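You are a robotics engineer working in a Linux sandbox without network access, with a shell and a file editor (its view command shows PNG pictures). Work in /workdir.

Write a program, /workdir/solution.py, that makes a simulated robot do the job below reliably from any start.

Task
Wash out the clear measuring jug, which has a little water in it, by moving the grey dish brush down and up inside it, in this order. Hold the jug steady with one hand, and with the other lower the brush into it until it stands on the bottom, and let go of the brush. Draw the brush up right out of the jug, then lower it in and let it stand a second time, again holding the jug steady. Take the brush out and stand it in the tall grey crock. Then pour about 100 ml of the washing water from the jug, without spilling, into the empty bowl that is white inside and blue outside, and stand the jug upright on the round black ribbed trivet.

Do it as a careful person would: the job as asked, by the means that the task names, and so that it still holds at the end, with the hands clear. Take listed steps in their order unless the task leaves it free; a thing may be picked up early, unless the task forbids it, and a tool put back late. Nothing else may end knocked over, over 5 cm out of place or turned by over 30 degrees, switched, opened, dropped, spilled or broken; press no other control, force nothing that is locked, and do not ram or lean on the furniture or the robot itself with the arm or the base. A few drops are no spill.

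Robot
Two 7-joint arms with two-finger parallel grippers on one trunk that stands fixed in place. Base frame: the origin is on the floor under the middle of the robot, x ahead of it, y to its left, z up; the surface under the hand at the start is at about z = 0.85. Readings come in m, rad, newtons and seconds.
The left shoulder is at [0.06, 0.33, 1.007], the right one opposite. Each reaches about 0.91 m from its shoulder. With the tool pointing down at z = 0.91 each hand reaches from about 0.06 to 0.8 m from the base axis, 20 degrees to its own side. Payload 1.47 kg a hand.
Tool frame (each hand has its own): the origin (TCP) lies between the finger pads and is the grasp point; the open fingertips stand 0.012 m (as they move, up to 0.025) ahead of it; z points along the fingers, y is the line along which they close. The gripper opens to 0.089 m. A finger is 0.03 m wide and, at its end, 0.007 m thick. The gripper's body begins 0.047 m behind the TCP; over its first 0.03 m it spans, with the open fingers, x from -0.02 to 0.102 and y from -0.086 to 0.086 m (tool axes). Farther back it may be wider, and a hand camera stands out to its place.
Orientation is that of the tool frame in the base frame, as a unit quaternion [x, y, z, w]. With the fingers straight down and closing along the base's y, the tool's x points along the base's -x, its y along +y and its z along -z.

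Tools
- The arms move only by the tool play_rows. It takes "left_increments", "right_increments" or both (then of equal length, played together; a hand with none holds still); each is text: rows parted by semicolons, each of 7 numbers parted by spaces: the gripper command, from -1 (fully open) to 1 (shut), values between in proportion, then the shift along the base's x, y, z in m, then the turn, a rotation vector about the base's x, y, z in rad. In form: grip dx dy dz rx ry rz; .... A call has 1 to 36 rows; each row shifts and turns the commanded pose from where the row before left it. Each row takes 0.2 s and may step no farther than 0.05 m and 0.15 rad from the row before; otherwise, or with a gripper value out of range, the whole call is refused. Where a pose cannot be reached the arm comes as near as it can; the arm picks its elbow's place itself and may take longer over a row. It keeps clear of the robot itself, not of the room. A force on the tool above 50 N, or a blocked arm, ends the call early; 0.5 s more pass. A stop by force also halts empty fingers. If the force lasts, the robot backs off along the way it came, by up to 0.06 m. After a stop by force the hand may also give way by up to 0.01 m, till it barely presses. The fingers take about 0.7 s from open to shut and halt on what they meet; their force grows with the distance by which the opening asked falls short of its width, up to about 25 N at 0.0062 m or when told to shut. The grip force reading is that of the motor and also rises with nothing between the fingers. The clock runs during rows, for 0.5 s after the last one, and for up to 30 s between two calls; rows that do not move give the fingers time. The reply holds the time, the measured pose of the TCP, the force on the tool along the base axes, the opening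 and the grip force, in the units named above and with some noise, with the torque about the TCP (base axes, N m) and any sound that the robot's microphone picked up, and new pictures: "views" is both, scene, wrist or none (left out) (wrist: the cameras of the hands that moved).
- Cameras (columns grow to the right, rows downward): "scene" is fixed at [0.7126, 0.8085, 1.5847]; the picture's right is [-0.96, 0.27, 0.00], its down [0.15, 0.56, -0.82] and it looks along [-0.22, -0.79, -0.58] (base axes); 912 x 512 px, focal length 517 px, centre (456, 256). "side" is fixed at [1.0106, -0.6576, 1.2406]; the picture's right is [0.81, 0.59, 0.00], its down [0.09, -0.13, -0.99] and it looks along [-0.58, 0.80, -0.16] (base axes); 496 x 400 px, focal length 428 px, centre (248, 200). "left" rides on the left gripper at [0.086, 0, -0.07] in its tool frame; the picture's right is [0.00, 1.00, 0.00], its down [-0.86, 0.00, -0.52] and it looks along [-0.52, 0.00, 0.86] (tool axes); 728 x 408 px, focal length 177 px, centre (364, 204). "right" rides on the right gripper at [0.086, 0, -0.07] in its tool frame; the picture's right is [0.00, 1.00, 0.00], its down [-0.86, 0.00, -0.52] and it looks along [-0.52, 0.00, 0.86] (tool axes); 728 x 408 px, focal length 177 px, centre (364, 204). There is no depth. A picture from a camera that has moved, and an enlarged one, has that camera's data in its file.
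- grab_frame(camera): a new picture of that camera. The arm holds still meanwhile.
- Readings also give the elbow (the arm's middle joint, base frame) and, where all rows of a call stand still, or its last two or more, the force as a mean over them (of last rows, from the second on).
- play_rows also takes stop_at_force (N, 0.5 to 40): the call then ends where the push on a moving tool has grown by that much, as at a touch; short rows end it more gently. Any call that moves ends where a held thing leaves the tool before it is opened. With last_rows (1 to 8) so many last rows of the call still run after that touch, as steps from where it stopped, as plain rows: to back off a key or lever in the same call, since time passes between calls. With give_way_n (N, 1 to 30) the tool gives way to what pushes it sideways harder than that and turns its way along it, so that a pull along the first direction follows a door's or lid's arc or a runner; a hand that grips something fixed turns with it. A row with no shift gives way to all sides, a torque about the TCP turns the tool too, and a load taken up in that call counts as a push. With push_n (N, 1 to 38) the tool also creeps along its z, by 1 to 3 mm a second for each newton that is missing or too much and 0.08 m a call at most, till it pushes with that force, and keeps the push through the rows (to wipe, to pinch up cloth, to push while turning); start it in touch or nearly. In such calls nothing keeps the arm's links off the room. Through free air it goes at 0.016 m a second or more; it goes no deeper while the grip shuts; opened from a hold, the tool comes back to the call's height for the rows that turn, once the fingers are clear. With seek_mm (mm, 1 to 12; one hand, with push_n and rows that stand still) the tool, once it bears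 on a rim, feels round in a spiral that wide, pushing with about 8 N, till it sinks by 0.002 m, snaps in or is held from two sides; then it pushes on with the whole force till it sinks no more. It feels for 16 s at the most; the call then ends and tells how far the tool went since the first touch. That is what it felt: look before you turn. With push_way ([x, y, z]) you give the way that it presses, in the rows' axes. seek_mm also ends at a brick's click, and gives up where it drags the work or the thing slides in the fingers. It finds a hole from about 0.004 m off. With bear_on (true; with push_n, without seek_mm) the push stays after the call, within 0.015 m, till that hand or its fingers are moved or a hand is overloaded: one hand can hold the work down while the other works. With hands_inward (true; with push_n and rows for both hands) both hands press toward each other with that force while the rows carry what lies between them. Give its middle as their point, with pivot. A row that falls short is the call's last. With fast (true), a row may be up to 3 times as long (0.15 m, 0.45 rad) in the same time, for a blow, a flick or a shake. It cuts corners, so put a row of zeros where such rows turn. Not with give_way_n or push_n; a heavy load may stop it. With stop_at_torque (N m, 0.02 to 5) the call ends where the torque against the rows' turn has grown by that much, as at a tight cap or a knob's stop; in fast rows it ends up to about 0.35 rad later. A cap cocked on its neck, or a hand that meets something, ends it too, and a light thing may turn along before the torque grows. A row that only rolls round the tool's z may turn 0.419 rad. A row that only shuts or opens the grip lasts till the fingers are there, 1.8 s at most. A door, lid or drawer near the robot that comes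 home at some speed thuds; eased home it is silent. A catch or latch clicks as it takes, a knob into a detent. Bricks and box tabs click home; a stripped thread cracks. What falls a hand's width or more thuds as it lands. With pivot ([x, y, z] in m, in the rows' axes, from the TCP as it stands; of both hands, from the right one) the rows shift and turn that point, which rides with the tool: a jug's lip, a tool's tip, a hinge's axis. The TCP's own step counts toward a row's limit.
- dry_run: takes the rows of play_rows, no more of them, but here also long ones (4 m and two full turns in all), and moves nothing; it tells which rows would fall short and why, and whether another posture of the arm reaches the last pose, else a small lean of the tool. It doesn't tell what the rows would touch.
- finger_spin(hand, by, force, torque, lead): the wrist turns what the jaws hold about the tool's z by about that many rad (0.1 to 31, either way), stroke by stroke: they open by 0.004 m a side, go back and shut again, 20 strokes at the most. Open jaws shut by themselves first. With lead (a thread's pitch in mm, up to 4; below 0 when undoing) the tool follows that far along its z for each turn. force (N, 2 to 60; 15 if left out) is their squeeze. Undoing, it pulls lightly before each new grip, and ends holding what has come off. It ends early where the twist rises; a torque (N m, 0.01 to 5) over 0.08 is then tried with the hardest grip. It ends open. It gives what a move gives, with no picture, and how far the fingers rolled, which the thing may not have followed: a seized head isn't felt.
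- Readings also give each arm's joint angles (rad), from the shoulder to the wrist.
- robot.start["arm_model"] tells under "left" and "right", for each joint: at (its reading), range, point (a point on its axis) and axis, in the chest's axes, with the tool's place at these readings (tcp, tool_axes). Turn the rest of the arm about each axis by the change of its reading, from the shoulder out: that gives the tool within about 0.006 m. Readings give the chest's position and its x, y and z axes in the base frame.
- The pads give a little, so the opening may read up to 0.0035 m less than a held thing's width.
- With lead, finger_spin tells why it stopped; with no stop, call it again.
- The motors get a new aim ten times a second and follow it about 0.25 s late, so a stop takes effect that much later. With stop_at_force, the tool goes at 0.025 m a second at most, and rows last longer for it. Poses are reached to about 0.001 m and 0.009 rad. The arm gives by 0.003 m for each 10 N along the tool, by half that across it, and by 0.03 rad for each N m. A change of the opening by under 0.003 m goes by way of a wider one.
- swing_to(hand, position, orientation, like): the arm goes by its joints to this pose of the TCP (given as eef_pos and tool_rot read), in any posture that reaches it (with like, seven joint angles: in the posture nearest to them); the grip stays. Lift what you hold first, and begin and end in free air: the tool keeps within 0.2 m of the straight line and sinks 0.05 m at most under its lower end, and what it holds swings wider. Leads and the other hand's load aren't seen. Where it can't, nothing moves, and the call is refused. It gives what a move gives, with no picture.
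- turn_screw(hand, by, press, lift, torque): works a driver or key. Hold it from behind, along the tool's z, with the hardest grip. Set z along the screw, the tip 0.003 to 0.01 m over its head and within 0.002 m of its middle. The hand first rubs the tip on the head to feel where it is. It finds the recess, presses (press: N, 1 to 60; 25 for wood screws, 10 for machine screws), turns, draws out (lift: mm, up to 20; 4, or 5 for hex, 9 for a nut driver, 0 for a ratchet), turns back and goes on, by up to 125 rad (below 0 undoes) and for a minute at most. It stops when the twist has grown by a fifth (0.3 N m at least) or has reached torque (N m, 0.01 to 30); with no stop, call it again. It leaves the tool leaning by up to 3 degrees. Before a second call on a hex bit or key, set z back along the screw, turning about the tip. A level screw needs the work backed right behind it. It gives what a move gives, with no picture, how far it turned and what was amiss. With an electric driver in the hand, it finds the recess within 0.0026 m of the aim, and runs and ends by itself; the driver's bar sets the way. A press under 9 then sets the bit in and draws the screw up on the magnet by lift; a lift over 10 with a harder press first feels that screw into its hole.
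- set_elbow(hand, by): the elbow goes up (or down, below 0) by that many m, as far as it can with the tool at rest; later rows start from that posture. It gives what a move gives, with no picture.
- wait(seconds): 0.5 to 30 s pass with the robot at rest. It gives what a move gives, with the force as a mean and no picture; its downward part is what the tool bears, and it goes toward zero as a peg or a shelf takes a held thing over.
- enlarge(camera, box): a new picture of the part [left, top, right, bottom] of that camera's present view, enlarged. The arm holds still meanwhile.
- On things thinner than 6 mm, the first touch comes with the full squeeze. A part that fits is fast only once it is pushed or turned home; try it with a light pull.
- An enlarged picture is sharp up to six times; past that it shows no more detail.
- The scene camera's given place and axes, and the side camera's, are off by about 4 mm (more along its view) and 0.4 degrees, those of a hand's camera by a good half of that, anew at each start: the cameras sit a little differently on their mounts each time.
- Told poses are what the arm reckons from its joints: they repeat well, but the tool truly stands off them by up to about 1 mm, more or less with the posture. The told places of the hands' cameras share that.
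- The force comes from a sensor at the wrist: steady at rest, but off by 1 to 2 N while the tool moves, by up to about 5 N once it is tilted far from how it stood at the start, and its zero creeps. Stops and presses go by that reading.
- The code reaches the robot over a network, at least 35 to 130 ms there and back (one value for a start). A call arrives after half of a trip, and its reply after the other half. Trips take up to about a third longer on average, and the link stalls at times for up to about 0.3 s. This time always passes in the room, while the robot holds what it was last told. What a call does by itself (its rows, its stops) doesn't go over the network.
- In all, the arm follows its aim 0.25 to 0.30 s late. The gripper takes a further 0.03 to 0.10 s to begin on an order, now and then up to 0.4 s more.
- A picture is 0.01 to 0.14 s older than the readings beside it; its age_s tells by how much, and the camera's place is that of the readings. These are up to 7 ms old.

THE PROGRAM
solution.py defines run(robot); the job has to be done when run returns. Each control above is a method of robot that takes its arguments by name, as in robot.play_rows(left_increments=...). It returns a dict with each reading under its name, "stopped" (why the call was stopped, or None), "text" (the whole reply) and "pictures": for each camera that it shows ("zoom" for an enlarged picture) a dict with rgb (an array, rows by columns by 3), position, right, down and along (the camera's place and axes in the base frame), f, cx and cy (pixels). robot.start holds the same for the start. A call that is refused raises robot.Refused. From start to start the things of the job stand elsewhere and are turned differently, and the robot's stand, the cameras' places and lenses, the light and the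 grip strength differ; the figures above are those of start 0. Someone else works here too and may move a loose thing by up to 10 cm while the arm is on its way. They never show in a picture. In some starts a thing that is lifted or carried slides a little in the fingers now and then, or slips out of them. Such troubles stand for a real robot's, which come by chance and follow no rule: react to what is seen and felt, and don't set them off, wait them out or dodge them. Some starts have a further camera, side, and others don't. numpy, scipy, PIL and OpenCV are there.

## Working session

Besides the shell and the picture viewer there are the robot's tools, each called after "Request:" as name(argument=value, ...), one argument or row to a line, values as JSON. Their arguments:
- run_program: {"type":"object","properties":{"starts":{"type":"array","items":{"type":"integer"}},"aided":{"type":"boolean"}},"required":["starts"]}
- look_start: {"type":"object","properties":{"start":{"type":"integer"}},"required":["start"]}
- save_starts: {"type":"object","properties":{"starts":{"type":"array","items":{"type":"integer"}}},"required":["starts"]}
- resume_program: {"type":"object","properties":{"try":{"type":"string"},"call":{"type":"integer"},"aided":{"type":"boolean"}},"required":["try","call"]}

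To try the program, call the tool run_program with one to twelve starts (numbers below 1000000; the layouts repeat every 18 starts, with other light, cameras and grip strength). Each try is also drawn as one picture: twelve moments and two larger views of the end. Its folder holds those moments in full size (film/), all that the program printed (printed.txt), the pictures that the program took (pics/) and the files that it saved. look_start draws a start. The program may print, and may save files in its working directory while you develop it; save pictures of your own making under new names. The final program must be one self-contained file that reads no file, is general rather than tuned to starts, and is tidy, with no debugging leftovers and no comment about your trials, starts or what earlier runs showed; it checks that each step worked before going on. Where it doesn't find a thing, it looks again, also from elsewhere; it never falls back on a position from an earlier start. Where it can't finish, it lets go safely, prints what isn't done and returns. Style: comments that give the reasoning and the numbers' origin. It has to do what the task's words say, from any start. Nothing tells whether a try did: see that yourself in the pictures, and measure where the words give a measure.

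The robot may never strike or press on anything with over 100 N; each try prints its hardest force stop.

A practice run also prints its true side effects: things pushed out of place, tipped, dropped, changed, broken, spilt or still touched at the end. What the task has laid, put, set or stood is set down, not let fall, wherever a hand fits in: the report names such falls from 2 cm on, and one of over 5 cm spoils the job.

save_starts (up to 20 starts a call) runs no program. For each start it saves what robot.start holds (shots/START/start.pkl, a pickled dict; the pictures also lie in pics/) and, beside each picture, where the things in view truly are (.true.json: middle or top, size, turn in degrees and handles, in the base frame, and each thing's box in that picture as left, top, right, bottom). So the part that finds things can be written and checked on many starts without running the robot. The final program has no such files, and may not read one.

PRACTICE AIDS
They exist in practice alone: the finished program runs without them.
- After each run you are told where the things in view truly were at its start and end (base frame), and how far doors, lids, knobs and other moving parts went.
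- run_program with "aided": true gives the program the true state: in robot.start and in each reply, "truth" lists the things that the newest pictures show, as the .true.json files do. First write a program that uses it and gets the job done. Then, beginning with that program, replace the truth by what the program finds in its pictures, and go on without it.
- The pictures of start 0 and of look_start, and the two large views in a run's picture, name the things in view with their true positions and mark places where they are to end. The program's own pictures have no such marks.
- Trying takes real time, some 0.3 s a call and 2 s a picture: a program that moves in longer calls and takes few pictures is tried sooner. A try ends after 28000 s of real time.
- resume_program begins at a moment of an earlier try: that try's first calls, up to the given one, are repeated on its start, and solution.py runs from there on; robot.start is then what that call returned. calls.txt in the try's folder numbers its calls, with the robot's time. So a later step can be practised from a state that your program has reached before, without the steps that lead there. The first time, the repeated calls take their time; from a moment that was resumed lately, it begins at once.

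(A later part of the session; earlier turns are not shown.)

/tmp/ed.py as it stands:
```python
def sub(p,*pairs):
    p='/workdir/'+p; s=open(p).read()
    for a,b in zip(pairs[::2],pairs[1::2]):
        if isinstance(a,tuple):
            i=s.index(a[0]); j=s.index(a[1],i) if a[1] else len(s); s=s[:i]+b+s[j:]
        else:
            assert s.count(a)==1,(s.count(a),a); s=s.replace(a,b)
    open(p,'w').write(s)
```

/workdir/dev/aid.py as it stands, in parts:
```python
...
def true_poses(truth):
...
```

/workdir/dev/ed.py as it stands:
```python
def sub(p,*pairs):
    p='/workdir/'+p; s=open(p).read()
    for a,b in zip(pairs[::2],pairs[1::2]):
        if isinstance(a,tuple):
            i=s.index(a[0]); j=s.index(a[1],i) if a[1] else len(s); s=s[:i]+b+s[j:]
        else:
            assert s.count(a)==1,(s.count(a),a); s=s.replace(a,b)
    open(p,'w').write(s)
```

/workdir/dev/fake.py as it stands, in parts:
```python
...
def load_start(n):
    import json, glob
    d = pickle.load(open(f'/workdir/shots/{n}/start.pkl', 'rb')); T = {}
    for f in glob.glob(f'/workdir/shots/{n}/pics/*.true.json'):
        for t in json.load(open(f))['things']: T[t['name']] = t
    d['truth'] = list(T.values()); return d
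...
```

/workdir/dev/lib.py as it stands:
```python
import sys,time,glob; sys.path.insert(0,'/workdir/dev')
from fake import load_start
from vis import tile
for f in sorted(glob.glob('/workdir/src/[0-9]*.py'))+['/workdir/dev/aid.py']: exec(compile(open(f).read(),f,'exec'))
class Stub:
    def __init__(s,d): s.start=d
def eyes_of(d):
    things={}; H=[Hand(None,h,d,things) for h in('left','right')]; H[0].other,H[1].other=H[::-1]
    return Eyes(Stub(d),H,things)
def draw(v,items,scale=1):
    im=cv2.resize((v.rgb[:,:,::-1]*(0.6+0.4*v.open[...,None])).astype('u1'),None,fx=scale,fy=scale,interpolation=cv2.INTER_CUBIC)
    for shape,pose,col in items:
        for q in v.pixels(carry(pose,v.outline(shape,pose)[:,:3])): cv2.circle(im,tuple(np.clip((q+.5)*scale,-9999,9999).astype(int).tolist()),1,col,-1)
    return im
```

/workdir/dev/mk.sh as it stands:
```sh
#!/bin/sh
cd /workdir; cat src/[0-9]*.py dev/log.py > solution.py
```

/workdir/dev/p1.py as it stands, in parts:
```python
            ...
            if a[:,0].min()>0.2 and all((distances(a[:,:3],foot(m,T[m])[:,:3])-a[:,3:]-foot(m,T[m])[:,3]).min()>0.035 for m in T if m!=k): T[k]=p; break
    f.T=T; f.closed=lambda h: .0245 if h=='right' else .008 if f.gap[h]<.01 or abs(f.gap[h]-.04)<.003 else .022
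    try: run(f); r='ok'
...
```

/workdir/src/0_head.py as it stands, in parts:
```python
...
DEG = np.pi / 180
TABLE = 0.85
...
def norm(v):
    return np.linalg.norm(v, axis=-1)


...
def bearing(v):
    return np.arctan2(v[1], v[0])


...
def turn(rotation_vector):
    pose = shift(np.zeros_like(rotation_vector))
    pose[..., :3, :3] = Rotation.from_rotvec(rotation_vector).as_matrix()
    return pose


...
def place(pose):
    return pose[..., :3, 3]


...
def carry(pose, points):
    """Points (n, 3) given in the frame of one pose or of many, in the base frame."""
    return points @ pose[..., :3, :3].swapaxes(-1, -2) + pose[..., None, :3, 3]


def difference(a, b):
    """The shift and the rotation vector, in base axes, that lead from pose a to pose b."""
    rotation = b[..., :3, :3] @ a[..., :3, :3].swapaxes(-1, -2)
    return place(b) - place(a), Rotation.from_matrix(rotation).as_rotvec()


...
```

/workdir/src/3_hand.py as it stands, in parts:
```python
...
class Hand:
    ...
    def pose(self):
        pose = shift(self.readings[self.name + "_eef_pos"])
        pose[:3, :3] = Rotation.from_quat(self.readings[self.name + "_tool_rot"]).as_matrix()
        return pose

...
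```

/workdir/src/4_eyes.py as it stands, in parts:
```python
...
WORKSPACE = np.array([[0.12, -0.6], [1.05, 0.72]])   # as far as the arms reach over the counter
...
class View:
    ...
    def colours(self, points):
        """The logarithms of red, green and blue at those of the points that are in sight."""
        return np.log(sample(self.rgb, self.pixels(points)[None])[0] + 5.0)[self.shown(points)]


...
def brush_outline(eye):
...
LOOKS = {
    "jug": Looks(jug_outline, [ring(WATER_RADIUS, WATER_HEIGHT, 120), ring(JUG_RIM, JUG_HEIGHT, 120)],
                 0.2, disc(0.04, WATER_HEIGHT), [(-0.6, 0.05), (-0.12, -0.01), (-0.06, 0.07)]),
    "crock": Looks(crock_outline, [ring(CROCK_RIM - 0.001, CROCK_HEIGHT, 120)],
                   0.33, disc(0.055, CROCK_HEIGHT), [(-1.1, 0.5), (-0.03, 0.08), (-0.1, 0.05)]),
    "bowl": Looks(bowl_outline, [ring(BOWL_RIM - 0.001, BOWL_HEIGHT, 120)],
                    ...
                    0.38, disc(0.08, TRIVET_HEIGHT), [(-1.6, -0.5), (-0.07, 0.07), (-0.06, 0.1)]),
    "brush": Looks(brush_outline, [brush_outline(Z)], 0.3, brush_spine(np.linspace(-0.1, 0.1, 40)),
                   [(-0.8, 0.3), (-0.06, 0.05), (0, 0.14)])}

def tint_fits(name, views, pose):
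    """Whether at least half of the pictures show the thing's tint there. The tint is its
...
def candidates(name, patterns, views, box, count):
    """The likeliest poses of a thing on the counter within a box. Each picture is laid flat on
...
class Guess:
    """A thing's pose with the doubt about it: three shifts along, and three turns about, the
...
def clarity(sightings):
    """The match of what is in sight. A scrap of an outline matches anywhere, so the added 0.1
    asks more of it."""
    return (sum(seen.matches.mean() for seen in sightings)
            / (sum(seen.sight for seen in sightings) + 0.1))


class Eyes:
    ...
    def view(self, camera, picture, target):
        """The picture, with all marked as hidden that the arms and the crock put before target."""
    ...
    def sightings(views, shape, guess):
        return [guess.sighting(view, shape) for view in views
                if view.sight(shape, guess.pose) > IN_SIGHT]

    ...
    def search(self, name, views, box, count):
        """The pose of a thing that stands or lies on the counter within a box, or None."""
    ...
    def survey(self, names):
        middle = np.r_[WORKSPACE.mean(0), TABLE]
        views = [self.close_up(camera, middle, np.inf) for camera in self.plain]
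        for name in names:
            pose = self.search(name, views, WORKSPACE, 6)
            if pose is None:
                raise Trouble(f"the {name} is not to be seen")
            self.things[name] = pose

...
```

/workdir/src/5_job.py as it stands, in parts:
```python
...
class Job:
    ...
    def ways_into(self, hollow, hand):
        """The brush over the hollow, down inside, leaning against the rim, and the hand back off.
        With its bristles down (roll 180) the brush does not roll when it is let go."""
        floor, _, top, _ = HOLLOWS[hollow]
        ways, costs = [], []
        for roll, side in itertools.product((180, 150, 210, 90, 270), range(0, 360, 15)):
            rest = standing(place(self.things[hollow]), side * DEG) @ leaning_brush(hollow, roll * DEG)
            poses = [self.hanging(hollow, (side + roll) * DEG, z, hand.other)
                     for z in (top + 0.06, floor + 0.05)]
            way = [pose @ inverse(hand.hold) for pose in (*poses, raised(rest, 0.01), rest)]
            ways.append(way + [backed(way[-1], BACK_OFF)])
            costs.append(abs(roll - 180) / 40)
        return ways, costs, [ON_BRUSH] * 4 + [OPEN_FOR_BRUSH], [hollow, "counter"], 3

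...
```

```bash
cd /workdir/dev; export OMP_NUM_THREADS=1; cat > v2.py <<'E'
from lib import *
S=range(int(sys.argv[1]),int(sys.argv[2])) if sys.argv[1]!='l' else map(int,sys.argv[2:])
for s in S:
    d=load_start(s); T=true_poses(d['truth']); e=eyes_of(d); t=time.time(); line=''
    V=[e.view(c,p,np.r_[WORKSPACE.mean(0),TABLE]) for c,p in e.plain.items()]
    for n in('crock','bowl','trivet','jug','brush'):
        p=e.search(n,V,WORKSPACE,6)
        if p is None: line+=f' {n}: NONE'; continue
        e.things[n]=p
        dp,dr=difference(T[n],p); bad=norm(dp)>.012 or (n in('jug','brush') and norm(dr)>8*DEG)
        line+=f' {n}: {e.last[0]:.2f} x{e.last[1]:.0f} {len(e.last[2])} {norm(dp)*1000:.0f}'+(f' {dr[2]/DEG:.0f}' if n in('jug','brush') else '')+' BAD'*int(bad)
    print(s,line,'%.1f'%(time.time()-t),flush=True)
E
(python3 v2.py 0 19 > /tmp/v0.txt 2>&1 &); python3 v2.py 19 38 > /tmp/v1.txt 2>&1; sleep 10; cat /tmp/v0.txt /tmp/v1.txt; python3 rp.py 011_start22
```

```text
0  crock: 0.58 x3 3 1 bowl: 0.75 x3 3 1 trivet: 0.66 x3 2 3 jug: 0.45 x1 3 1 -1 brush: 0.41 x2 3 3 -0 10.0
1  crock: 0.54 x3 3 2 bowl: 0.77 x0 3 2 trivet: 0.66 x6 3 1 jug: 0.38 x1 3 3 -0 brush: NONE 9.2
2  crock: 0.61 x2 2 7 bowl: 0.69 x3 3 7 trivet: 0.70 x2 2 7 jug: 0.43 x1 3 4 -0 brush: 0.41 x3 3 3 0 9.3
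3  crock: 0.57 x3 2 5 bowl: 0.74 x6 3 3 trivet: 0.67 x9 3 5 jug: 0.45 x0 3 3 -0 brush: 0.33 x8 3 4 -0 8.4
4  crock: 0.60 x1 2 5 bowl: 0.74 x1 3 5 trivet: 0.68 x2 2 5 jug: 0.43 x1 3 3 0 brush: 0.37 x0 3 4 0 9.4
5  crock: 0.58 x0 2 1 bowl: 0.77 x1 3 3 trivet: 0.66 x4 2 7 jug: 0.47 x1 3 3 -0 brush: 0.38 x3 3 2 1 9.5
6  crock: 0.61 x2 3 1 bowl: 0.78 x4 3 2 trivet: 0.67 x2 2 2 jug: 0.47 x2 3 1 -0 brush: 0.43 x3 3 4 0 9.9
7  crock: 0.51 x2 3 4 bowl: 0.75 x3 3 2 trivet: 0.65 x6 2 4 jug: 0.45 x6 3 3 -0 brush: 0.34 x7 3 4 -0 9.0
8  crock: 0.56 x1 3 3 bowl: 0.78 x3 3 2 trivet: 0.67 x2 2 1 jug: 0.45 x10 3 1 -0 brush: 0.46 x4 3 4 0 9.2
9  crock: 0.58 x2 3 2 bowl: 0.78 x1 3 1 trivet: 0.67 x4 2 0 jug: 0.50 x2 3 0 0 brush: 0.45 x2 3 1 -0 9.4
10  crock: 0.56 x3 2 3 bowl: 0.74 x2 3 1 trivet: 0.69 x2 3 2 jug: 0.34 x1 3 1 0 brush: 0.34 x1 3 1 -0 8.1
11  crock: 0.58 x1 3 3 bowl: 0.80 x0 3 3 trivet: 0.69 x3 2 5 jug: 0.47 x2 3 2 0 brush: 0.44 x4 3 2 -0 8.9
12  crock: 0.59 x1 2 7 bowl: 0.69 x4 3 6 trivet: 0.70 x0 2 7 jug: 0.43 x1 2 5 -0 brush: 0.40 x2 2 4 -0 8.5
13  crock: 0.55 x2 3 2 bowl: 0.76 x2 3 3 trivet: 0.67 x4 2 2 jug: 0.49 x2 3 2 -0 brush: 0.34 x1 3 2 0 8.6
14  crock: 0.54 x1 3 3 bowl: 0.76 x2 3 4 trivet: 0.67 x8 3 3 jug: 0.48 x1 3 3 1 brush: 0.36 x5 3 6 -1 8.4
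15  crock: 0.54 x6 3 1 bowl: 0.75 x3 3 2 trivet: 0.67 x6 3 3 jug: 0.45 x2 3 0 1 brush: 0.42 x0 3 2 1 9.2
16  crock: 0.58 x5 3 2 bowl: 0.76 x4 3 1 trivet: 0.68 x5 3 3 jug: 0.40 x15 3 2 3 brush: 0.38 x5 3 563 88 BAD 8.7
17  crock: 0.54 x1 2 2 bowl: 0.76 x1 3 3 trivet: 0.67 x1 2 4 jug: 0.44 x12 3 3 -1 brush: 0.40 x1 3 5 0 9.1
18  crock: 0.57 x3 3 2 bowl: 0.75 x1 3 2 trivet: 0.68 x3 2 1 jug: 0.44 x1 3 2 -1 brush: 0.43 x4 3 3 -0 9.8
19  crock: 0.56 x2 3 3 bowl: 0.81 x1 3 2 trivet: 0.66 x7 3 3 jug: 0.46 x1 3 3 -1 brush: 0.39 x1 3 4 0 9.3
20  crock: 0.60 x2 3 3 bowl: 0.69 x2 3 3 trivet: 0.70 x12 3 3 jug: 0.40 x1 3 3 -1 brush: 0.34 x3 3 2 0 9.0
21  crock: 0.58 x2 3 2 bowl: 0.76 x1 3 2 trivet: 0.67 x5 3 3 jug: 0.43 x0 3 2 -0 brush: 0.36 x2 3 0 0 8.1
22  crock: 0.57 x3 3 4 bowl: 0.75 x1 3 2 trivet: 0.69 x2 2 3 jug: 0.40 x0 3 3 0 brush: 0.36 x1 3 6 0 9.0
23  crock: 0.59 x3 2 2 bowl: 0.78 x2 3 3 trivet: 0.68 x2 2 2 jug: 0.47 x1 3 1 0 brush: 0.43 x1 3 2 -0 9.5
24  crock: 0.56 x1 3 1 bowl: 0.76 x1 3 2 trivet: 0.69 x1 2 3 jug: 0.42 x3 3 2 -0 brush: 0.40 x1 3 3 -0 8.8
25  crock: 0.58 x4 3 1 bowl: 0.75 x4 3 1 trivet: 0.63 x5 2 4 jug: 0.52 x3 3 2 1 brush: 0.43 x3 3 5 -0 9.8
26  crock: 0.57 x2 3 5 bowl: 0.78 x1 3 4 trivet: 0.67 x5 2 5 jug: 0.38 x11 3 5 1 brush: 0.40 x4 3 5 1 9.4
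27  crock: 0.56 x2 3 2 bowl: 0.76 x2 3 3 trivet: 0.67 x2 2 3 jug: 0.45 x2 3 3 -1 brush: 0.38 x2 3 4 -0 8.8
28  crock: 0.60 x2 2 4 bowl: 0.74 x3 3 3 trivet: 0.68 x5 3 4 jug: 0.38 x1 3 2 0 brush: 0.41 x0 2 4 -0 8.7
29  crock: 0.57 x1 3 3 bowl: 0.80 x2 3 3 trivet: 0.67 x3 2 4 jug: 0.44 x1 3 2 -0 brush: 0.39 x2 3 1 -0 9.5
30  crock: 0.57 x1 2 2 bowl: 0.72 x1 3 3 trivet: 0.72 x1 2 3 jug: 0.37 x1 3 2 -0 brush: 0.40 x4 3 2 0 7.6
31  crock: 0.53 x3 3 1 bowl: 0.78 x1 3 2 trivet: 0.69 x7 3 1 jug: 0.43 x1 3 2 1 brush: 0.39 x1 3 2 0 9.0
32  crock: 0.56 x3 3 4 bowl: 0.77 x2 3 3 trivet: 0.68 x6 3 3 jug: 0.48 x1 3 2 0 brush: NONE 8.8
33  crock: 0.56 x1 3 1 bowl: 0.76 x3 3 3 trivet: 0.69 x3 3 2 jug: 0.45 x2 3 3 -1 brush: 0.42 x2 3 2 1 8.9
34  crock: 0.62 x2 3 1 bowl: 0.78 x2 3 2 trivet: 0.68 x3 2 2 jug: 0.47 x3 3 1 -0 brush: 0.44 x2 3 3 -0 9.2
35  crock: 0.57 x2 2 5 bowl: 0.75 x2 3 2 trivet: 0.65 x4 3 3 jug: 0.41 x1 3 4 0 brush: 0.37 x3 3 4 0 8.4
36  crock: 0.56 x1 2 4 bowl: 0.78 x1 3 1 trivet: 0.67 x1 2 3 jug: 0.41 x3 3 1 -1 brush: 0.39 x3 3 3 -1 8.7
37  crock: 0.53 x1 3 3 bowl: 0.77 x1 3 4 trivet: 0.69 x8 3 2 jug: 0.44 x0 3 4 -0 brush: 0.36 x3 3 6 0 9.5
0 survey jug 7.7s 0.36 x2 3/3 None [2 3 0] yaw -165/-165 tilt 0.0/0 | before 
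1 locate brush 1.0s 0.55 x1 3/3  [ 3  6 -1] yaw 155/155 tilt 0.0/0 
2 locate brush 1.3s 0.58 x5 3/3  [ 2  1 -1] yaw 155/155 tilt 0.0/0 
3 locate brush 5.9s 0.50 x4 3/3  [ 1  2 -1] yaw 155/155 tilt 0.0/0 
4 locate brush 1.2s 0.54 x3 3/3  [ 1  2 -1] yaw 155/155 tilt 0.0/0 
5 load brush 1.2s 0.55 x2 3/3  [ 1  1 -2] yaw 156/155 tilt 0.2/1 | before [ 1  1 -1] yaw 156/155 tilt 0.2/1
6 locate brush 7.6s 0.41 x0 1/3  [-5  6  3] yaw 151/158 tilt 65.0/0 
7 locate brush 8.1s 0.52 x6 3/3  [ 1  1 -1] yaw 158/158 tilt 0.0/0 
8 locate brush 1.3s 0.54 x2 3/3  [ 1  1 -1] yaw 158/158 tilt 0.0/0 
9 load brush 1.4s 0.54 x2 3/3  [ 1  1 -1] yaw 158/158 tilt 3.7/4 | before [2 1 4] yaw 158/158 tilt 0.2/4
10 locate brush 9.2s 0.46 x9 3/3  [3 1 0] yaw 125/126 tilt 95.0/100 
11 locate brush 9.0s 0.45 x7 3/3  [3 1 0] yaw 125/126 tilt 95.0/100 
12 locate brush 10.2s 0.44 x7 3/3  [2 2 0] yaw 125/126 tilt 95.0/100 
13 load brush 1.1s 0.51 x3 2/2  [ 1  0 -2] yaw 131/132 tilt 100.2/95 | before [8 5 0] yaw 126/132 tilt 94.4/95
```

```bash
cd /workdir/dev; export OMP_NUM_THREADS=1; cat > v4.py <<'E'
from lib import *
def tints(name, views, pose):
    inside=LOOKS[name].inside; across = 0.024 * np.cross(pose[2, :3], X); o=[]
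    for view in views:
        own, *others = (view.colours(carry(pose, points)) for points in (inside, inside+across, inside-across))
        if min(map(len, (own, *others))) < 8: continue
        for other in others:
            colourful = np.ptp(other, axis=1)
            red, green, blue = own.mean(0) - np.median(other[colourful <= np.median(colourful)], 0)
            o.append('%s %d,%d,%d'%(view.camera[0],green*100,(red-green)*100,(blue-green)*100))
    return ' '.join(o)
ims=[]
for s in map(int,sys.argv[1:]):
    d=load_start(s); T=true_poses(d['truth']); e=eyes_of(d)
    V=[e.view(c,p,np.r_[WORKSPACE.mean(0),TABLE]) for c,p in e.plain.items()]
    for n in('crock','bowl','trivet','jug'): e.things[n]=e.search(n,V,WORKSPACE,6)
    print(s,'true',place(T['brush']),bearing(T['brush'][:3,0])/DEG,tint_fits('brush',V,T['brush']),tints('brush',V,T['brush']))
    for p in candidates('brush',LOOKS['brush'].patterns,V,WORKSPACE,6):
        S=max((e.sightings(V,brush_outline,Guess(p@turn(Z*a),[.012,.005,0,0,0,.06])) for a in (0,np.pi)),key=clarity)
        print('  ',np.round(place(p)[:2],3),'%.0f'%(bearing(p[:3,0])/DEG),tint_fits('brush',V,p),'%.2f'%clarity(S),[round(float(clarity([x])),2) for x in S],tints('brush',V,p))
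    ims.append(np.hstack([cv2.resize(v.rgb[:,:,::-1],(640,360)) for v in (V[0],V[2])]))
cv2.imwrite('../view/z.png',np.vstack(ims))
E
python3 v4.py 1 16 32
```

```text
1 true [0.323 0.018 0.85 ] -96.0 True s 9,0,6 s -18,0,5 l -8,-2,4 l -4,-1,5 r 3,0,6 r -6,0,5
   [0.325 0.02 ] -96 True 0.29 [0.29, 0.2, 0.33] s 6,0,5 s -18,0,4 l -11,-1,5 l -1,-1,5 r 0,0,6 r -4,-1,4
   [0.33  0.065] -96 True 0.29 [0.28, 0.2, 0.33] s 9,0,5 s -17,0,3 l -11,-2,4 l 0,-1,4 r 0,0,5 r -5,0,4
   [ 0.32 -0.02] 84 True 0.29 [0.29, 0.2, 0.33] s -24,0,3 s 12,0,5 l -3,-1,4 l -13,-1,4 r -11,0,3 r -4,0,4
   [ 1.018 -0.355] 180 False 0.30 [0.28, 0.3] s -66,0,-1 s -14,1,1 r -75,0,-1 r -22,0,0
   [0.565 0.22 ] -132 True 0.17 [0.11, 0.15, 0.22] s 21,0,0 s -25,0,0 l -24,0,2 l -35,0,1 r -23,0,1 r -25,0,1
   [ 0.975 -0.355] 180 False 0.33 [0.27, 0.38] s -62,0,0 s -10,0,0 r -75,-1,-1 r -28,0,0
16 true [ 0.36  -0.095  0.85 ] 78.0 True s -6,1,2 s 47,1,3 l 0,1,3 l -7,1,3 r -16,0,3 r -8,0,2
   [ 0.365 -0.093] 76 True 0.38 [0.39, 0.42, 0.26] s -31,1,2 s 0,1,3 l -5,1,3 l -20,1,3 r -16,1,3 r -20,0,2
   [ 0.67  -0.595] -4 True 0.38 [0.33, 0.41, 0.34] s -31,0,1 s -58,-1,0 l -19,-1,0 l -32,0,0 r -30,0,0 r -37,0,-2
   [ 0.358 -0.133] -104 True 0.38 [0.39, 0.42, 0.26] s -15,0,1 s -34,1,1 l -13,0,2 l 4,1,3 r -25,0,2 r -17,1,2
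   [ 0.62 -0.59] 176 False 0.38 [0.32, 0.41, 0.34] s -59,-1,0 s -36,0,0 l -44,0,-1 l -19,0,0 r -50,0,-2 r -40,-1,0
   [ 0.58  -0.593] 180 False 0.32 [0.29, 0.31, 0.32] s -49,-2,0 s -27,0,0 l -47,0,0 l -18,0,0 r -39,0,-3 r -22,0,0
   [ 0.71  -0.598] -4 False 0.33 [0.35, 0.28, 0.29] s -39,0,0 s -61,-2,0 l -33,0,0 l -33,0,0 r -28,-1,-1 r -28,0,-1
32 true [ 0.439 -0.155  0.85 ] 118.00000000000001 True s -21,0,3 s 22,0,4 l -13,0,4 l -20,0,4 r -8,1,5 r -21,0,3
   [ 0.443 -0.15 ] 116 True 0.29 [0.36, 0.26, 0.2] s -14,0,5 s 13,0,5 l -1,0,5 l -14,0,4 r 6,0,4 r -16,1,5
   [ 0.46  -0.195] -56 True 0.25 [0.36, 0.25, 0.1] s 9,0,0 s -14,0,2 l -15,0,1 l -14,0,2 r -16,0,0 r -7,0,1
   [ 0.41  -0.123] 128 True 0.17 [0.22, 0.14, 0.11] s -12,2,1 s 11,2,0 l -19,0,1 l -10,0,2 r -18,1,0 r -22,0,-2
   [0.97  0.115] -88 False 0.19 [0.15, 0.2, 0.19] s -36,0,0 s -31,0,0 l -29,0,0 l -24,0,0 r -32,1,0 r -34,0,0
   [0.338 0.67 ] -92 False 0.29 [0.3, 0.24, 0.27] s -59,18,-20 s -4,2,3 l 0,0,0 l 67,-11,19 r -1,0,0 r 75,-9,5
   [0.338 0.625] -92 False 0.29 [0.33, 0.26, 0.23] s -54,16,-18 s 0,0,5 l -1,0,0 l 59,-19,20 r -1,0,0 r 75,-9,5
```

View /workdir/view/z.png

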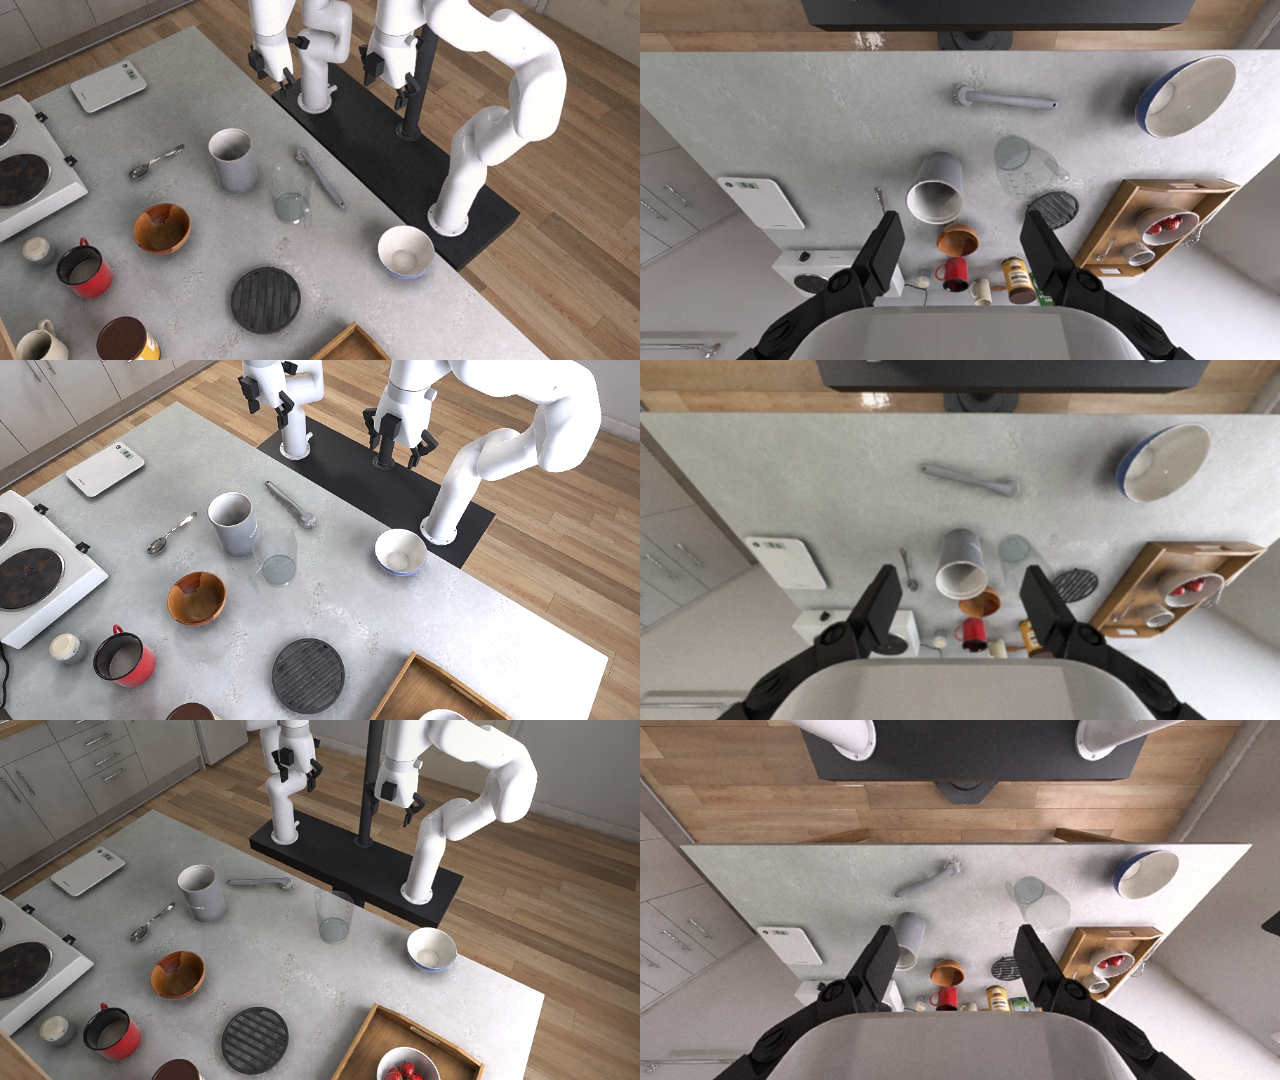

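```bash
cd /workdir/dev; export OMP_NUM_THREADS=1; cat > v5.py <<'E'
from lib import *
def blue(views, pose):
    inside=LOOKS['brush'].inside; across = 0.024 * np.cross(pose[2, :3], X); o=[]
    for view in views:
        own, *others = (view.colours(carry(pose, points)) for points in (inside, inside+across, inside-across))
        if min(map(len, (own, *others))) < 8: continue
        b=[]
        for other in others:
            colourful = np.ptp(other, axis=1)
            red, green, blue = own.mean(0) - np.median(other[colourful <= np.median(colourful)], 0); b.append(blue-green)
        o.append(min(b))
    return np.sort(o)[len(o)//2]*100 if o else -9
for s in range(int(sys.argv[1]),int(sys.argv[2])):
    d=load_start(s); T=true_poses(d['truth']); e=eyes_of(d)
    V=[e.view(c,p,np.r_[WORKSPACE.mean(0),TABLE]) for c,p in e.plain.items()]
    for n in('crock','bowl','trivet','jug'): e.things[n]=e.search(n,V,place(T[n])[:2]+np.array([[-.05],[.05]]),1)
    line=[]
    for k,p in enumerate(candidates('brush',LOOKS['brush'].patterns,V,WORKSPACE,8)):
        true=norm(place(p)-place(T['brush']))<.1
        if true and k or not true and blue(V,p)<-0.2: continue
        S=max((e.sightings(V,brush_outline,Guess(p@turn(Z*a),[.012,.005,0,0,0,.06])) for a in (0,np.pi)),key=clarity)
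        if true or clarity(S)>.2: line.append(('TRUE' if true else str(np.round(place(p)[:2],2)))+' %s c%.2f b%.1f'%('TF'[1-tint_fits('brush',V,p)],clarity(S),blue(V,p)))
    print(s,' | '.join(line),flush=True)
E
(python3 v5.py 0 19 > /tmp/v0.txt 2>&1 &); python3 v5.py 19 38 > /tmp/v1.txt 2>&1; sleep 10; cat /tmp/v0.txt /tmp/v1.txt
```

```text
0 TRUE T c0.41 b4.7 | [ 0.92 -0.6 ] T c0.33 b0.9
1 TRUE T c0.29 b4.2
2 TRUE T c0.41 b4.4 | [ 0.48 -0.06] T c0.21 b2.9 | [0.29 0.17] F c0.33 b-0.1 | [0.29 0.47] F c0.28 b-0.1
3 [0.34 0.67] F c0.27 b-0.0
4 TRUE T c0.37 b6.9 | [0.29 0.29] F c0.27 b0.7 | [0.29 0.25] F c0.27 b0.1
5 TRUE T c0.38 b5.2 | [0.29 0.67] F c0.28 b0.0
6 TRUE T c0.43 b2.8 | [0.34 0.67] F c0.27 b0.1 | [0.93 0.18] T c0.20 b0.0 | [0.87 0.19] F c0.20 b-0.1
7 TRUE T c0.34 b2.9 | [ 0.86 -0.56] F c0.28 b-0.1
8 TRUE T c0.46 b4.5 | [0.39 0.15] T c0.20 b2.1 | [0.29 0.53] F c0.28 b1.3
9 TRUE T c0.45 b5.6 | [0.78 0.21] T c0.22 b1.4
10 TRUE T c0.34 b5.6 | [0.75 0.28] T c0.23 b0.1 | [0.68 0.25] T c0.23 b0.2 | [ 1.02 -0.36] F c0.27 b-0.2 | [ 1.05 -0.38] F c0.25 b0.0
11 TRUE T c0.44 b5.2 | [ 0.81 -0.6 ] T c0.35 b0.2
12 TRUE T c0.34 b3.1 | [0.34 0.36] F c0.23 b0.1 | [0.34 0.32] F c0.24 b0.0
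13 TRUE T c0.34 b4.5
14 TRUE T c0.36 b5.1 | [0.34 0.61] F c0.29 b0.1
15 TRUE T c0.42 b4.2 | [0.62 0.22] T c0.29 b0.3 | [0.63 0.26] T c0.29 b0.0
16 TRUE T c0.38 b2.6 | [ 0.65 -0.6 ] T c0.38 b0.1
17 TRUE T c0.40 b5.9
18 TRUE T c0.43 b4.7 | [ 1.   -0.36] T c0.31 b0.3 | [ 1.05 -0.36] T c0.33 b0.3
19 TRUE T c0.39 b4.6 | [0.68 0.28] T c0.23 b0.9 | [0.63 0.26] T c0.24 b0.6 | [0.57 0.22] T c0.23 b0.9
20 TRUE T c0.34 b4.0
21 TRUE T c0.36 b3.3 | [0.33 0.63] F c0.26 b0.1
22 TRUE T c0.36 b2.9
23 TRUE T c0.43 b5.3 | [0.34 0.14] T c0.21 b2.1
24 TRUE T c0.40 b1.9 | [ 1.05 -0.36] F c0.25 b-0.1
25 TRUE T c0.43 b4.5 | [0.25 0.6 ] F c0.27 b0.1 | [0.25 0.68] F c0.28 b0.0
26 TRUE T c0.40 b3.7
27 TRUE T c0.38 b4.8
28 TRUE T c0.36 b5.7 | [0.75 0.29] T c0.29 b0.7 | [0.65 0.27] F c0.26 b-0.0
29 TRUE T c0.39 b4.4 | [ 0.95 -0.38] F c0.36 b0.6
30 TRUE T c0.40 b1.3
31 TRUE T c0.39 b5.4 | [ 0.38 -0.13] T c0.21 b1.7
32 TRUE T c0.29 b5.0 | [0.34 0.67] F c0.29 b0.7 | [0.34 0.62] F c0.29 b0.6 | [0.96 0.28] F c0.23 b-0.0
33 TRUE T c0.42 b5.2 | [0.25 0.62] F c0.28 b0.9 | [0.63 0.24] T c0.29 b0.8 | [0.26 0.04] T c0.25 b0.0
34 TRUE T c0.44 b5.9 | [ 0.33 -0.22] T c0.20 b2.5
35 TRUE T c0.37 b5.4 | [0.29 0.67] F c0.30 b0.3 | [0.29 0.63] F c0.32 b0.0
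36 TRUE T c0.39 b2.2
37 TRUE T c0.36 b4.7 | [ 1.03 -0.38] T c0.30 b0.4 | [ 0.97 -0.35] T c0.33 b0.7
```

```bash
cd /workdir/dev; export OMP_NUM_THREADS=1; python3 - <<'E'
from ed import sub
sub('src/4_eyes.py',
'[brush_outline(Z)], 0.3, brush_spine','[brush_outline(Z)], 0.25, brush_spine',
'(0, 0.14)])}','(0.008, 0.14)])}',
'''            pose = self.search(name, views, WORKSPACE, 6)
''','''            # The hand that takes the brush points down, and so reaches only 0.8 m.
            box = WORKSPACE.clip(max=0.8) if name == "brush" else WORKSPACE
            pose = self.search(name, views, box, 6)
''')
E
python3 v2.py l 1 3 16 24 30 32 | cut -c 85-
(python3 p1.py 100 118 0.1 > /tmp/p0.txt 2>&1 &); python3 p1.py 118 136 0.1 > /tmp/p1.txt 2>&1; sleep 20; cat /tmp/p0.txt /tmp/p1.txt | grep -v '^Done' | sed -E 's/ bring_br:[0-9]\/2\.[0-9]//g' | cut -c1-330
```

```text
h: 0.29 x3 3 4 0 9.4
h: 0.33 x8 3 4 -0 7.4
sh: 0.38 x5 3 1 -0 9.5
sh: 0.40 x1 3 3 -0 9.7
sh: 0.40 x4 3 2 0 8.7
h: 0.33 x2 2 4 -1 10.1
100 yaw 77 156 ok t=119 cpu=7 steady_j:0/0.2 steady_j:2/1.6 take_jug:2/0.9
101 yaw -15 17 ok t=120 cpu=5 steady_j:36/1.7 take_jug:5/1.9 <water [0, 0, 36]>
102 yaw 133 -97 ok t=125 cpu=7 steady_j:0/0.3 steady_j:4/1.7 take_jug:0/1.4
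103 yaw -178 -84 ok t=139 cpu=9 reach_ly:2/3.0 steady_j:0/0.3 steady_j:7/1.3 take_jug: rearrang:99/1.5 take_jug:12/5.5
104 yaw 116 -126 ok t=143 cpu=11 steady_j:0/0.2 steady_j:2/1.7 take_jug: rearrang:164/1.4 take_jug:12/5.1(3s) pour:14/2.6
105 yaw -47 48 ok t=141 cpu=9 steady_j:3/1.0[9] steady_j:25/1.7 reach_st:4/2.1 reach_st:4/2.1 take_jug: rearrang:64/2.3 take_jug:1/1.4
Trying to pour 100 ml into the bowl: the left hand cannot get to the jug.
Trying to pour 100 ml into the bowl: the left hand cannot get to the jug.
Trying to pour 100 ml into the bowl: the left hand cannot get to the jug.
Trying to pour 100 ml into the bowl: the left hand cannot get to the jug.
Trying to pour 100 ml into the bowl: the left hand cannot get to the jug.
Not done: pour 100 ml into the bowl; stand the jug on the trivet.
106 yaw -171 -88 ok t=123 cpu=7 steady_j:0/0.4 steady_j:7/1.3 take_jug: rearrang:99/3.0 take_jug: take_jug: rearrang:99/3.5 take_jug: take_jug: rearrang: take_jug: rearrang: take_jug: rearrang:
107 yaw -21 81 ok t=138 cpu=9 steady_j:25/1.7 take_jug: rearrang:223/1.9 take_jug:1/1.0
108 yaw -153 -99 ok t=116 cpu=7 steady_j:0/0.2 steady_j:16/1.7 take_jug:6/0.9
109 yaw 102 -75 ok t=123 cpu=6 steady_j:0/0.4 steady_j:2/1.8 take_jug:2/0.8
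110 yaw -5 141 ok t=133 cpu=8 steady_j:36/1.7 take_jug: rearrang:159/3.1 take_jug:7/1.2
111 yaw 92 104 ok t=123 cpu=7 steady_j:2/1.6 take_jug:7/1.1
112 yaw -28 153 ok t=124 cpu=7 steady_j:25/1.7 take_jug:1/1.6 pour:5/2.2 put_jug_:13/2.1
113 yaw -73 164 ok t=121 cpu=5 steady_j:0/0.2 steady_j:29/1.7 reach_st:4/2.2 reach_st:4/2.0 take_jug:10/1.9
114 yaw -39 149 ok t=125 cpu=6 steady_j:23/1.7 take_jug:11/1.7 pour:6/2.1
115 yaw -24 -83 ok t=120 cpu=7 steady_j:0/0.3 steady_j:38/1.7 reach_st:4/2.1 take_jug:9/1.0
116 yaw 87 119 ok t=125 cpu=6 steady_j:2/1.6 take_jug:2/1.0
117 yaw 149 -169 ok t=118 cpu=7 steady_j:1/0.3 steady_j:7/1.4 take_jug:0/1.1
118 yaw 72 -100 ok t=121 cpu=7 steady_j:0/0.3 steady_j:2/1.6 take_jug:9/0.9
119 yaw 0 -35 ok t=132 cpu=6 steady_j:36/1.7 take_jug: rearrang:175/2.2 take_jug:3/0.9
120 yaw -129 -51 ok t=119 cpu=6 steady_j:0/0.3 steady_j:12/1.7 take_jug:0/1.2
121 yaw 169 151 ok t=118 cpu=7 steady_j:3/0.5 steady_j:7/1.4 take_jug:6/1.0
122 yaw -170 120 ok t=120 cpu=7 reach_ly:2/2.2 steady_j:7/1.3 take_jug:6/1.1
123 yaw -40 84 ok t=123 cpu=6 steady_j:0/0.4 steady_j:25/1.7 take_jug:10/2.0
124 yaw -24 -78 ok t=137 cpu=8 steady_j:0/0.3 steady_j:36/1.8 take_jug: rearrang:223/2.4 take_jug:3/1.1
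125 yaw -72 43 ok t=128 cpu=6 steady_j:10/1.7 reach_st:3/3.2 reach_st:3/3.0 take_jug: rearrang:129/1.7 take_jug:10/1.8 <water [0, 0, 43]>
126 yaw -177 -87 ok t=118 cpu=7 steady_j:0/0.2 steady_j:7/1.3 take_jug:8/1.1
127 yaw -10 -57 ok t=122 cpu=6 steady_j:0/0.4 steady_j:36/1.7 take_jug:5/1.8
128 yaw -176 179 ok t=117 cpu=6 steady_j:0/0.2 steady_j:7/1.2 take_jug:8/1.1
129 yaw -89 57 ok t=125 cpu=6 steady_j:14/1.7 reach_st:16/2.2 reach_st:16/2.1 take_jug:0/1.3
130 yaw 106 135 ok t=118 cpu=7 steady_j:4/1.6 take_jug:0/1.0
131 yaw 105 73 ok t=123 cpu=6 steady_j:0/0.3 steady_j:2/1.7 take_jug:2/0.9
132 yaw 104 132 ok t=120 cpu=6 steady_j:2/1.6 take_jug:0/1.0
133 yaw -108 126 ok t=117 cpu=6 steady_j:10/1.7 reach_st:16/2.1 take_jug:6/1.3
134 yaw -51 129 ok t=137 cpu=7 steady_j:29/1.7 take_jug: rearrang:112/1.7 take_jug:10/2.9 pour:14/2.6 put_jug_:43/2.2
135 yaw -75 137 ok t=124 cpu=7 steady_j:29/1.7 reach_st:4/2.1 reach_st:4/2.1 take_jug:3/1.1
```

```bash
cd /workdir/dev; export OMP_NUM_THREADS=1; sed -i 's/^    f.T=T; f.closed/    if WHY: print({k:np.round(place(p)[:2],2).tolist() for k,p in T.items()})\n    f.T=T; f.closed/' p1.py; WHY=1 timeout 300 python3 p1.py 106 107 0.1 | head -14 | cut -c1-260; cd ..; sh dev/mk.sh
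```

```text
{'jug': [0.57, 0.05], 'brush': [0.26, -0.11], 'crock': [0.55, -0.11], 'bowl': [0.39, 0.32], 'trivet': [0.76, 0.31]}
0 [((1, 'brush', 0), 18)]
1 [((2, 'brush', 7), 18)]
2 [((1, 'brush', 0), 18)]
3 [((1, 'brush', 2), 18)]
4 [((0, 'brush', 12), 18)]
5 [((0, 'brush', 6), 18)]
6 [((0, 'brush', 5), 18)]
7 [((0, 'brush', 11), 18)]
8 [((2, 'brush', 24), 18)]
9 [((2, 'brush', 24), 18)]
10 [((2, 'brush', 24), 18)]
11 [((2, 'brush', 24), 18)]
0 [((2, 'brush', 25), 18)]
```

```bash
cd /workdir/dev; export OMP_NUM_THREADS=1; python3 - <<'E'
from ed import sub
sub('src/5_job.py',
'''            costs.append(abs(roll - 180) / 40)
''','''            # From the crock it must not lean over the jug, which is lifted next.
            room = norm((place(way[-1]) - place(self.things["jug"]))[:2])
            costs.append(abs(roll - 180) / 40 + (hollow == "crock") * 20 * max(0.22 - room, 0))
''')
E
(python3 p1.py 0 18 > /tmp/p0.txt 2>&1 &); python3 p1.py 106 107 0.1 > /tmp/p1.txt;  python3 p1.py 136 152 0.1 >> /tmp/p1.txt 2>&1; sleep 20; cat /tmp/p0.txt /tmp/p1.txt | grep -v '^Done' | sed -E 's/ bring_br:[0-9]\/2\.[0-4]//g' | cut -c1-330;  cd ..; sh dev/mk.sh
```

```text
0 yaw 22 95 ok t=119 cpu=7 steady_j:32/1.7 bring_br:2/2.6 take_jug:9/0.9
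1 yaw 82 -96 ok t=123 cpu=7 reach_ly:1/2.5 steady_j:0/0.4 steady_j:2/1.7 take_jug:2/0.8
2 yaw 179 -111 ok t=135 cpu=7 reach_ly: rearrang:9/1.8 steady_j:0/0.0 steady_j:7/1.2 take_jug:8/1.0
3 yaw 89 -77 ok t=121 cpu=7 steady_j:0/0.2 steady_j:2/1.6 take_jug:2/0.9
4 yaw -165 155 ok t=117 cpu=7 steady_j:7/1.4 take_jug:6/1.0
5 yaw 90 -65 ok t=122 cpu=7 steady_j:0/0.4 steady_j:2/1.7 take_jug:9/0.9
6 yaw -8 82 ok t=122 cpu=6 steady_j:36/1.7 bring_br:2/2.5 take_jug:9/1.7 put_jug_:11/2.3
7 yaw -44 92 ok t=123 cpu=8 steady_j:38/1.8(3s) reach_st:15/3.0 reach_st:15/2.8 take_jug:9/1.0
8 yaw 173 -94 ok t=117 cpu=7 steady_j:0/0.3 steady_j:7/1.3 take_jug:6/1.0
9 yaw 101 -78 ok t=121 cpu=6 steady_j:0/0.2 steady_j:2/1.6 take_jug:2/0.8
10 yaw 174 112 ok t=115 cpu=6 steady_j:7/1.2 take_jug:8/0.9
11 yaw -146 -177 ok t=126 cpu=6 steady_j:7/1.2 take_jug:2/1.4
12 yaw -15 -80 ok t=135 cpu=7 steady_j:0/0.3 steady_j:36/1.7 bring_br:2/2.5 take_jug: rearrang:159/1.9 take_jug:5/2.4 put_jug_:29/2.2
13 yaw 90 3 ok t=125 cpu=7 steady_j:6/0.8 steady_j:2/1.6 take_jug:0/1.1
14 yaw -114 118 ok t=121 cpu=7 steady_j:18/1.6 bring_br:2/2.5 reach_st:28/2.5 reach_st:28/2.1 take_jug:6/1.1
15 yaw 88 -59 ok t=119 cpu=6 steady_j:3/0.5 steady_j:2/1.7 take_jug:2/0.9
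16 yaw 2 78 ok t=127 cpu=5 steady_j:28/1.8 take_jug:5/1.9
17 yaw -22 -85 ok t=133 cpu=8 steady_j:0/0.2 steady_j:36/1.7 take_jug: rearrang:263/2.1 take_jug:1/1.0
106 yaw -171 -88 ok t=123 cpu=6 steady_j:0/0.4 steady_j:7/1.3 take_jug:8/1.2
136 yaw -2 115 ok t=117 cpu=6 steady_j:36/1.7 bring_br:2/2.5 take_jug:5/1.7
137 yaw -179 172 ok t=120 cpu=6 steady_j:7/1.2 take_jug:8/0.8
138 yaw 13 88 ok t=136 cpu=8 steady_j:0/0.3 steady_j:28/1.7 bring_br:2/2.6 take_jug: rearrang:262/1.7 take_jug:7/1.1
139 yaw -99 173 ok t=124 cpu=6 reach_ly:0/2.6 steady_j:4/0.9 steady_j:33/1.7 reach_st:4/2.1 reach_st:4/2.1 take_jug:0/1.5
140 yaw -19 145 ok t=150 cpu=11 reach_ly: rearrang:13/1.8 steady_j:0/0.1 steady_j:25/1.8 take_jug: rearrang:263/1.7 take_jug:7/2.3 put_jug_:58/2.6
141 yaw 134 -43 ok t=115 cpu=7 steady_j:3/0.5 steady_j:7/1.6 take_jug:2/0.8
142 yaw 70 -95 ok t=123 cpu=7 steady_j:0/0.4 steady_j:2/1.7 take_jug:7/1.2
143 yaw 153 -108 ok t=134 cpu=7 reach_ly: rearrang:17/1.5 steady_j:0/0.0 steady_j:7/1.4 take_jug:6/1.3
144 yaw -70 -101 ok t=124 cpu=6 reach_ly:2/2.2 steady_j:0/0.2 steady_j:25/1.7 <load@has_sli 0,1,1> reach_st:16/2.4 reach_st:16/2.1 take_jug:3/0.9
145 yaw -108 124 ok t=129 cpu=6 steady_j:0/0.3 steady_j:29/1.6 bring_br:1/2.6 reach_st:28/2.4 reach_st:28/2.2 take_jug:9/1.8
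146 yaw 145 93 ok t=128 cpu=7 steady_j:0/0.2 steady_j:7/1.5 take_jug:8/1.1
147 yaw -11 83 ok t=128 cpu=6 steady_j:39/1.9 take_jug:9/1.4
148 yaw -56 -1 ok t=119 cpu=7 steady_j:25/1.7 bring_br:1/2.5 reach_st:16/2.4 reach_st:16/2.3 take_jug:1/1.0
149 yaw -38 157 ok t=123 cpu=6 steady_j:0/0.2 steady_j:25/1.7 take_jug:10/1.8
150 yaw 122 -172 ok t=125 cpu=7 steady_j:0/0.2 steady_j:4/1.6 take_jug:0/1.2
151 yaw 52 82 ok t=121 cpu=7 steady_j:2/1.6 take_jug:2/0.8
```

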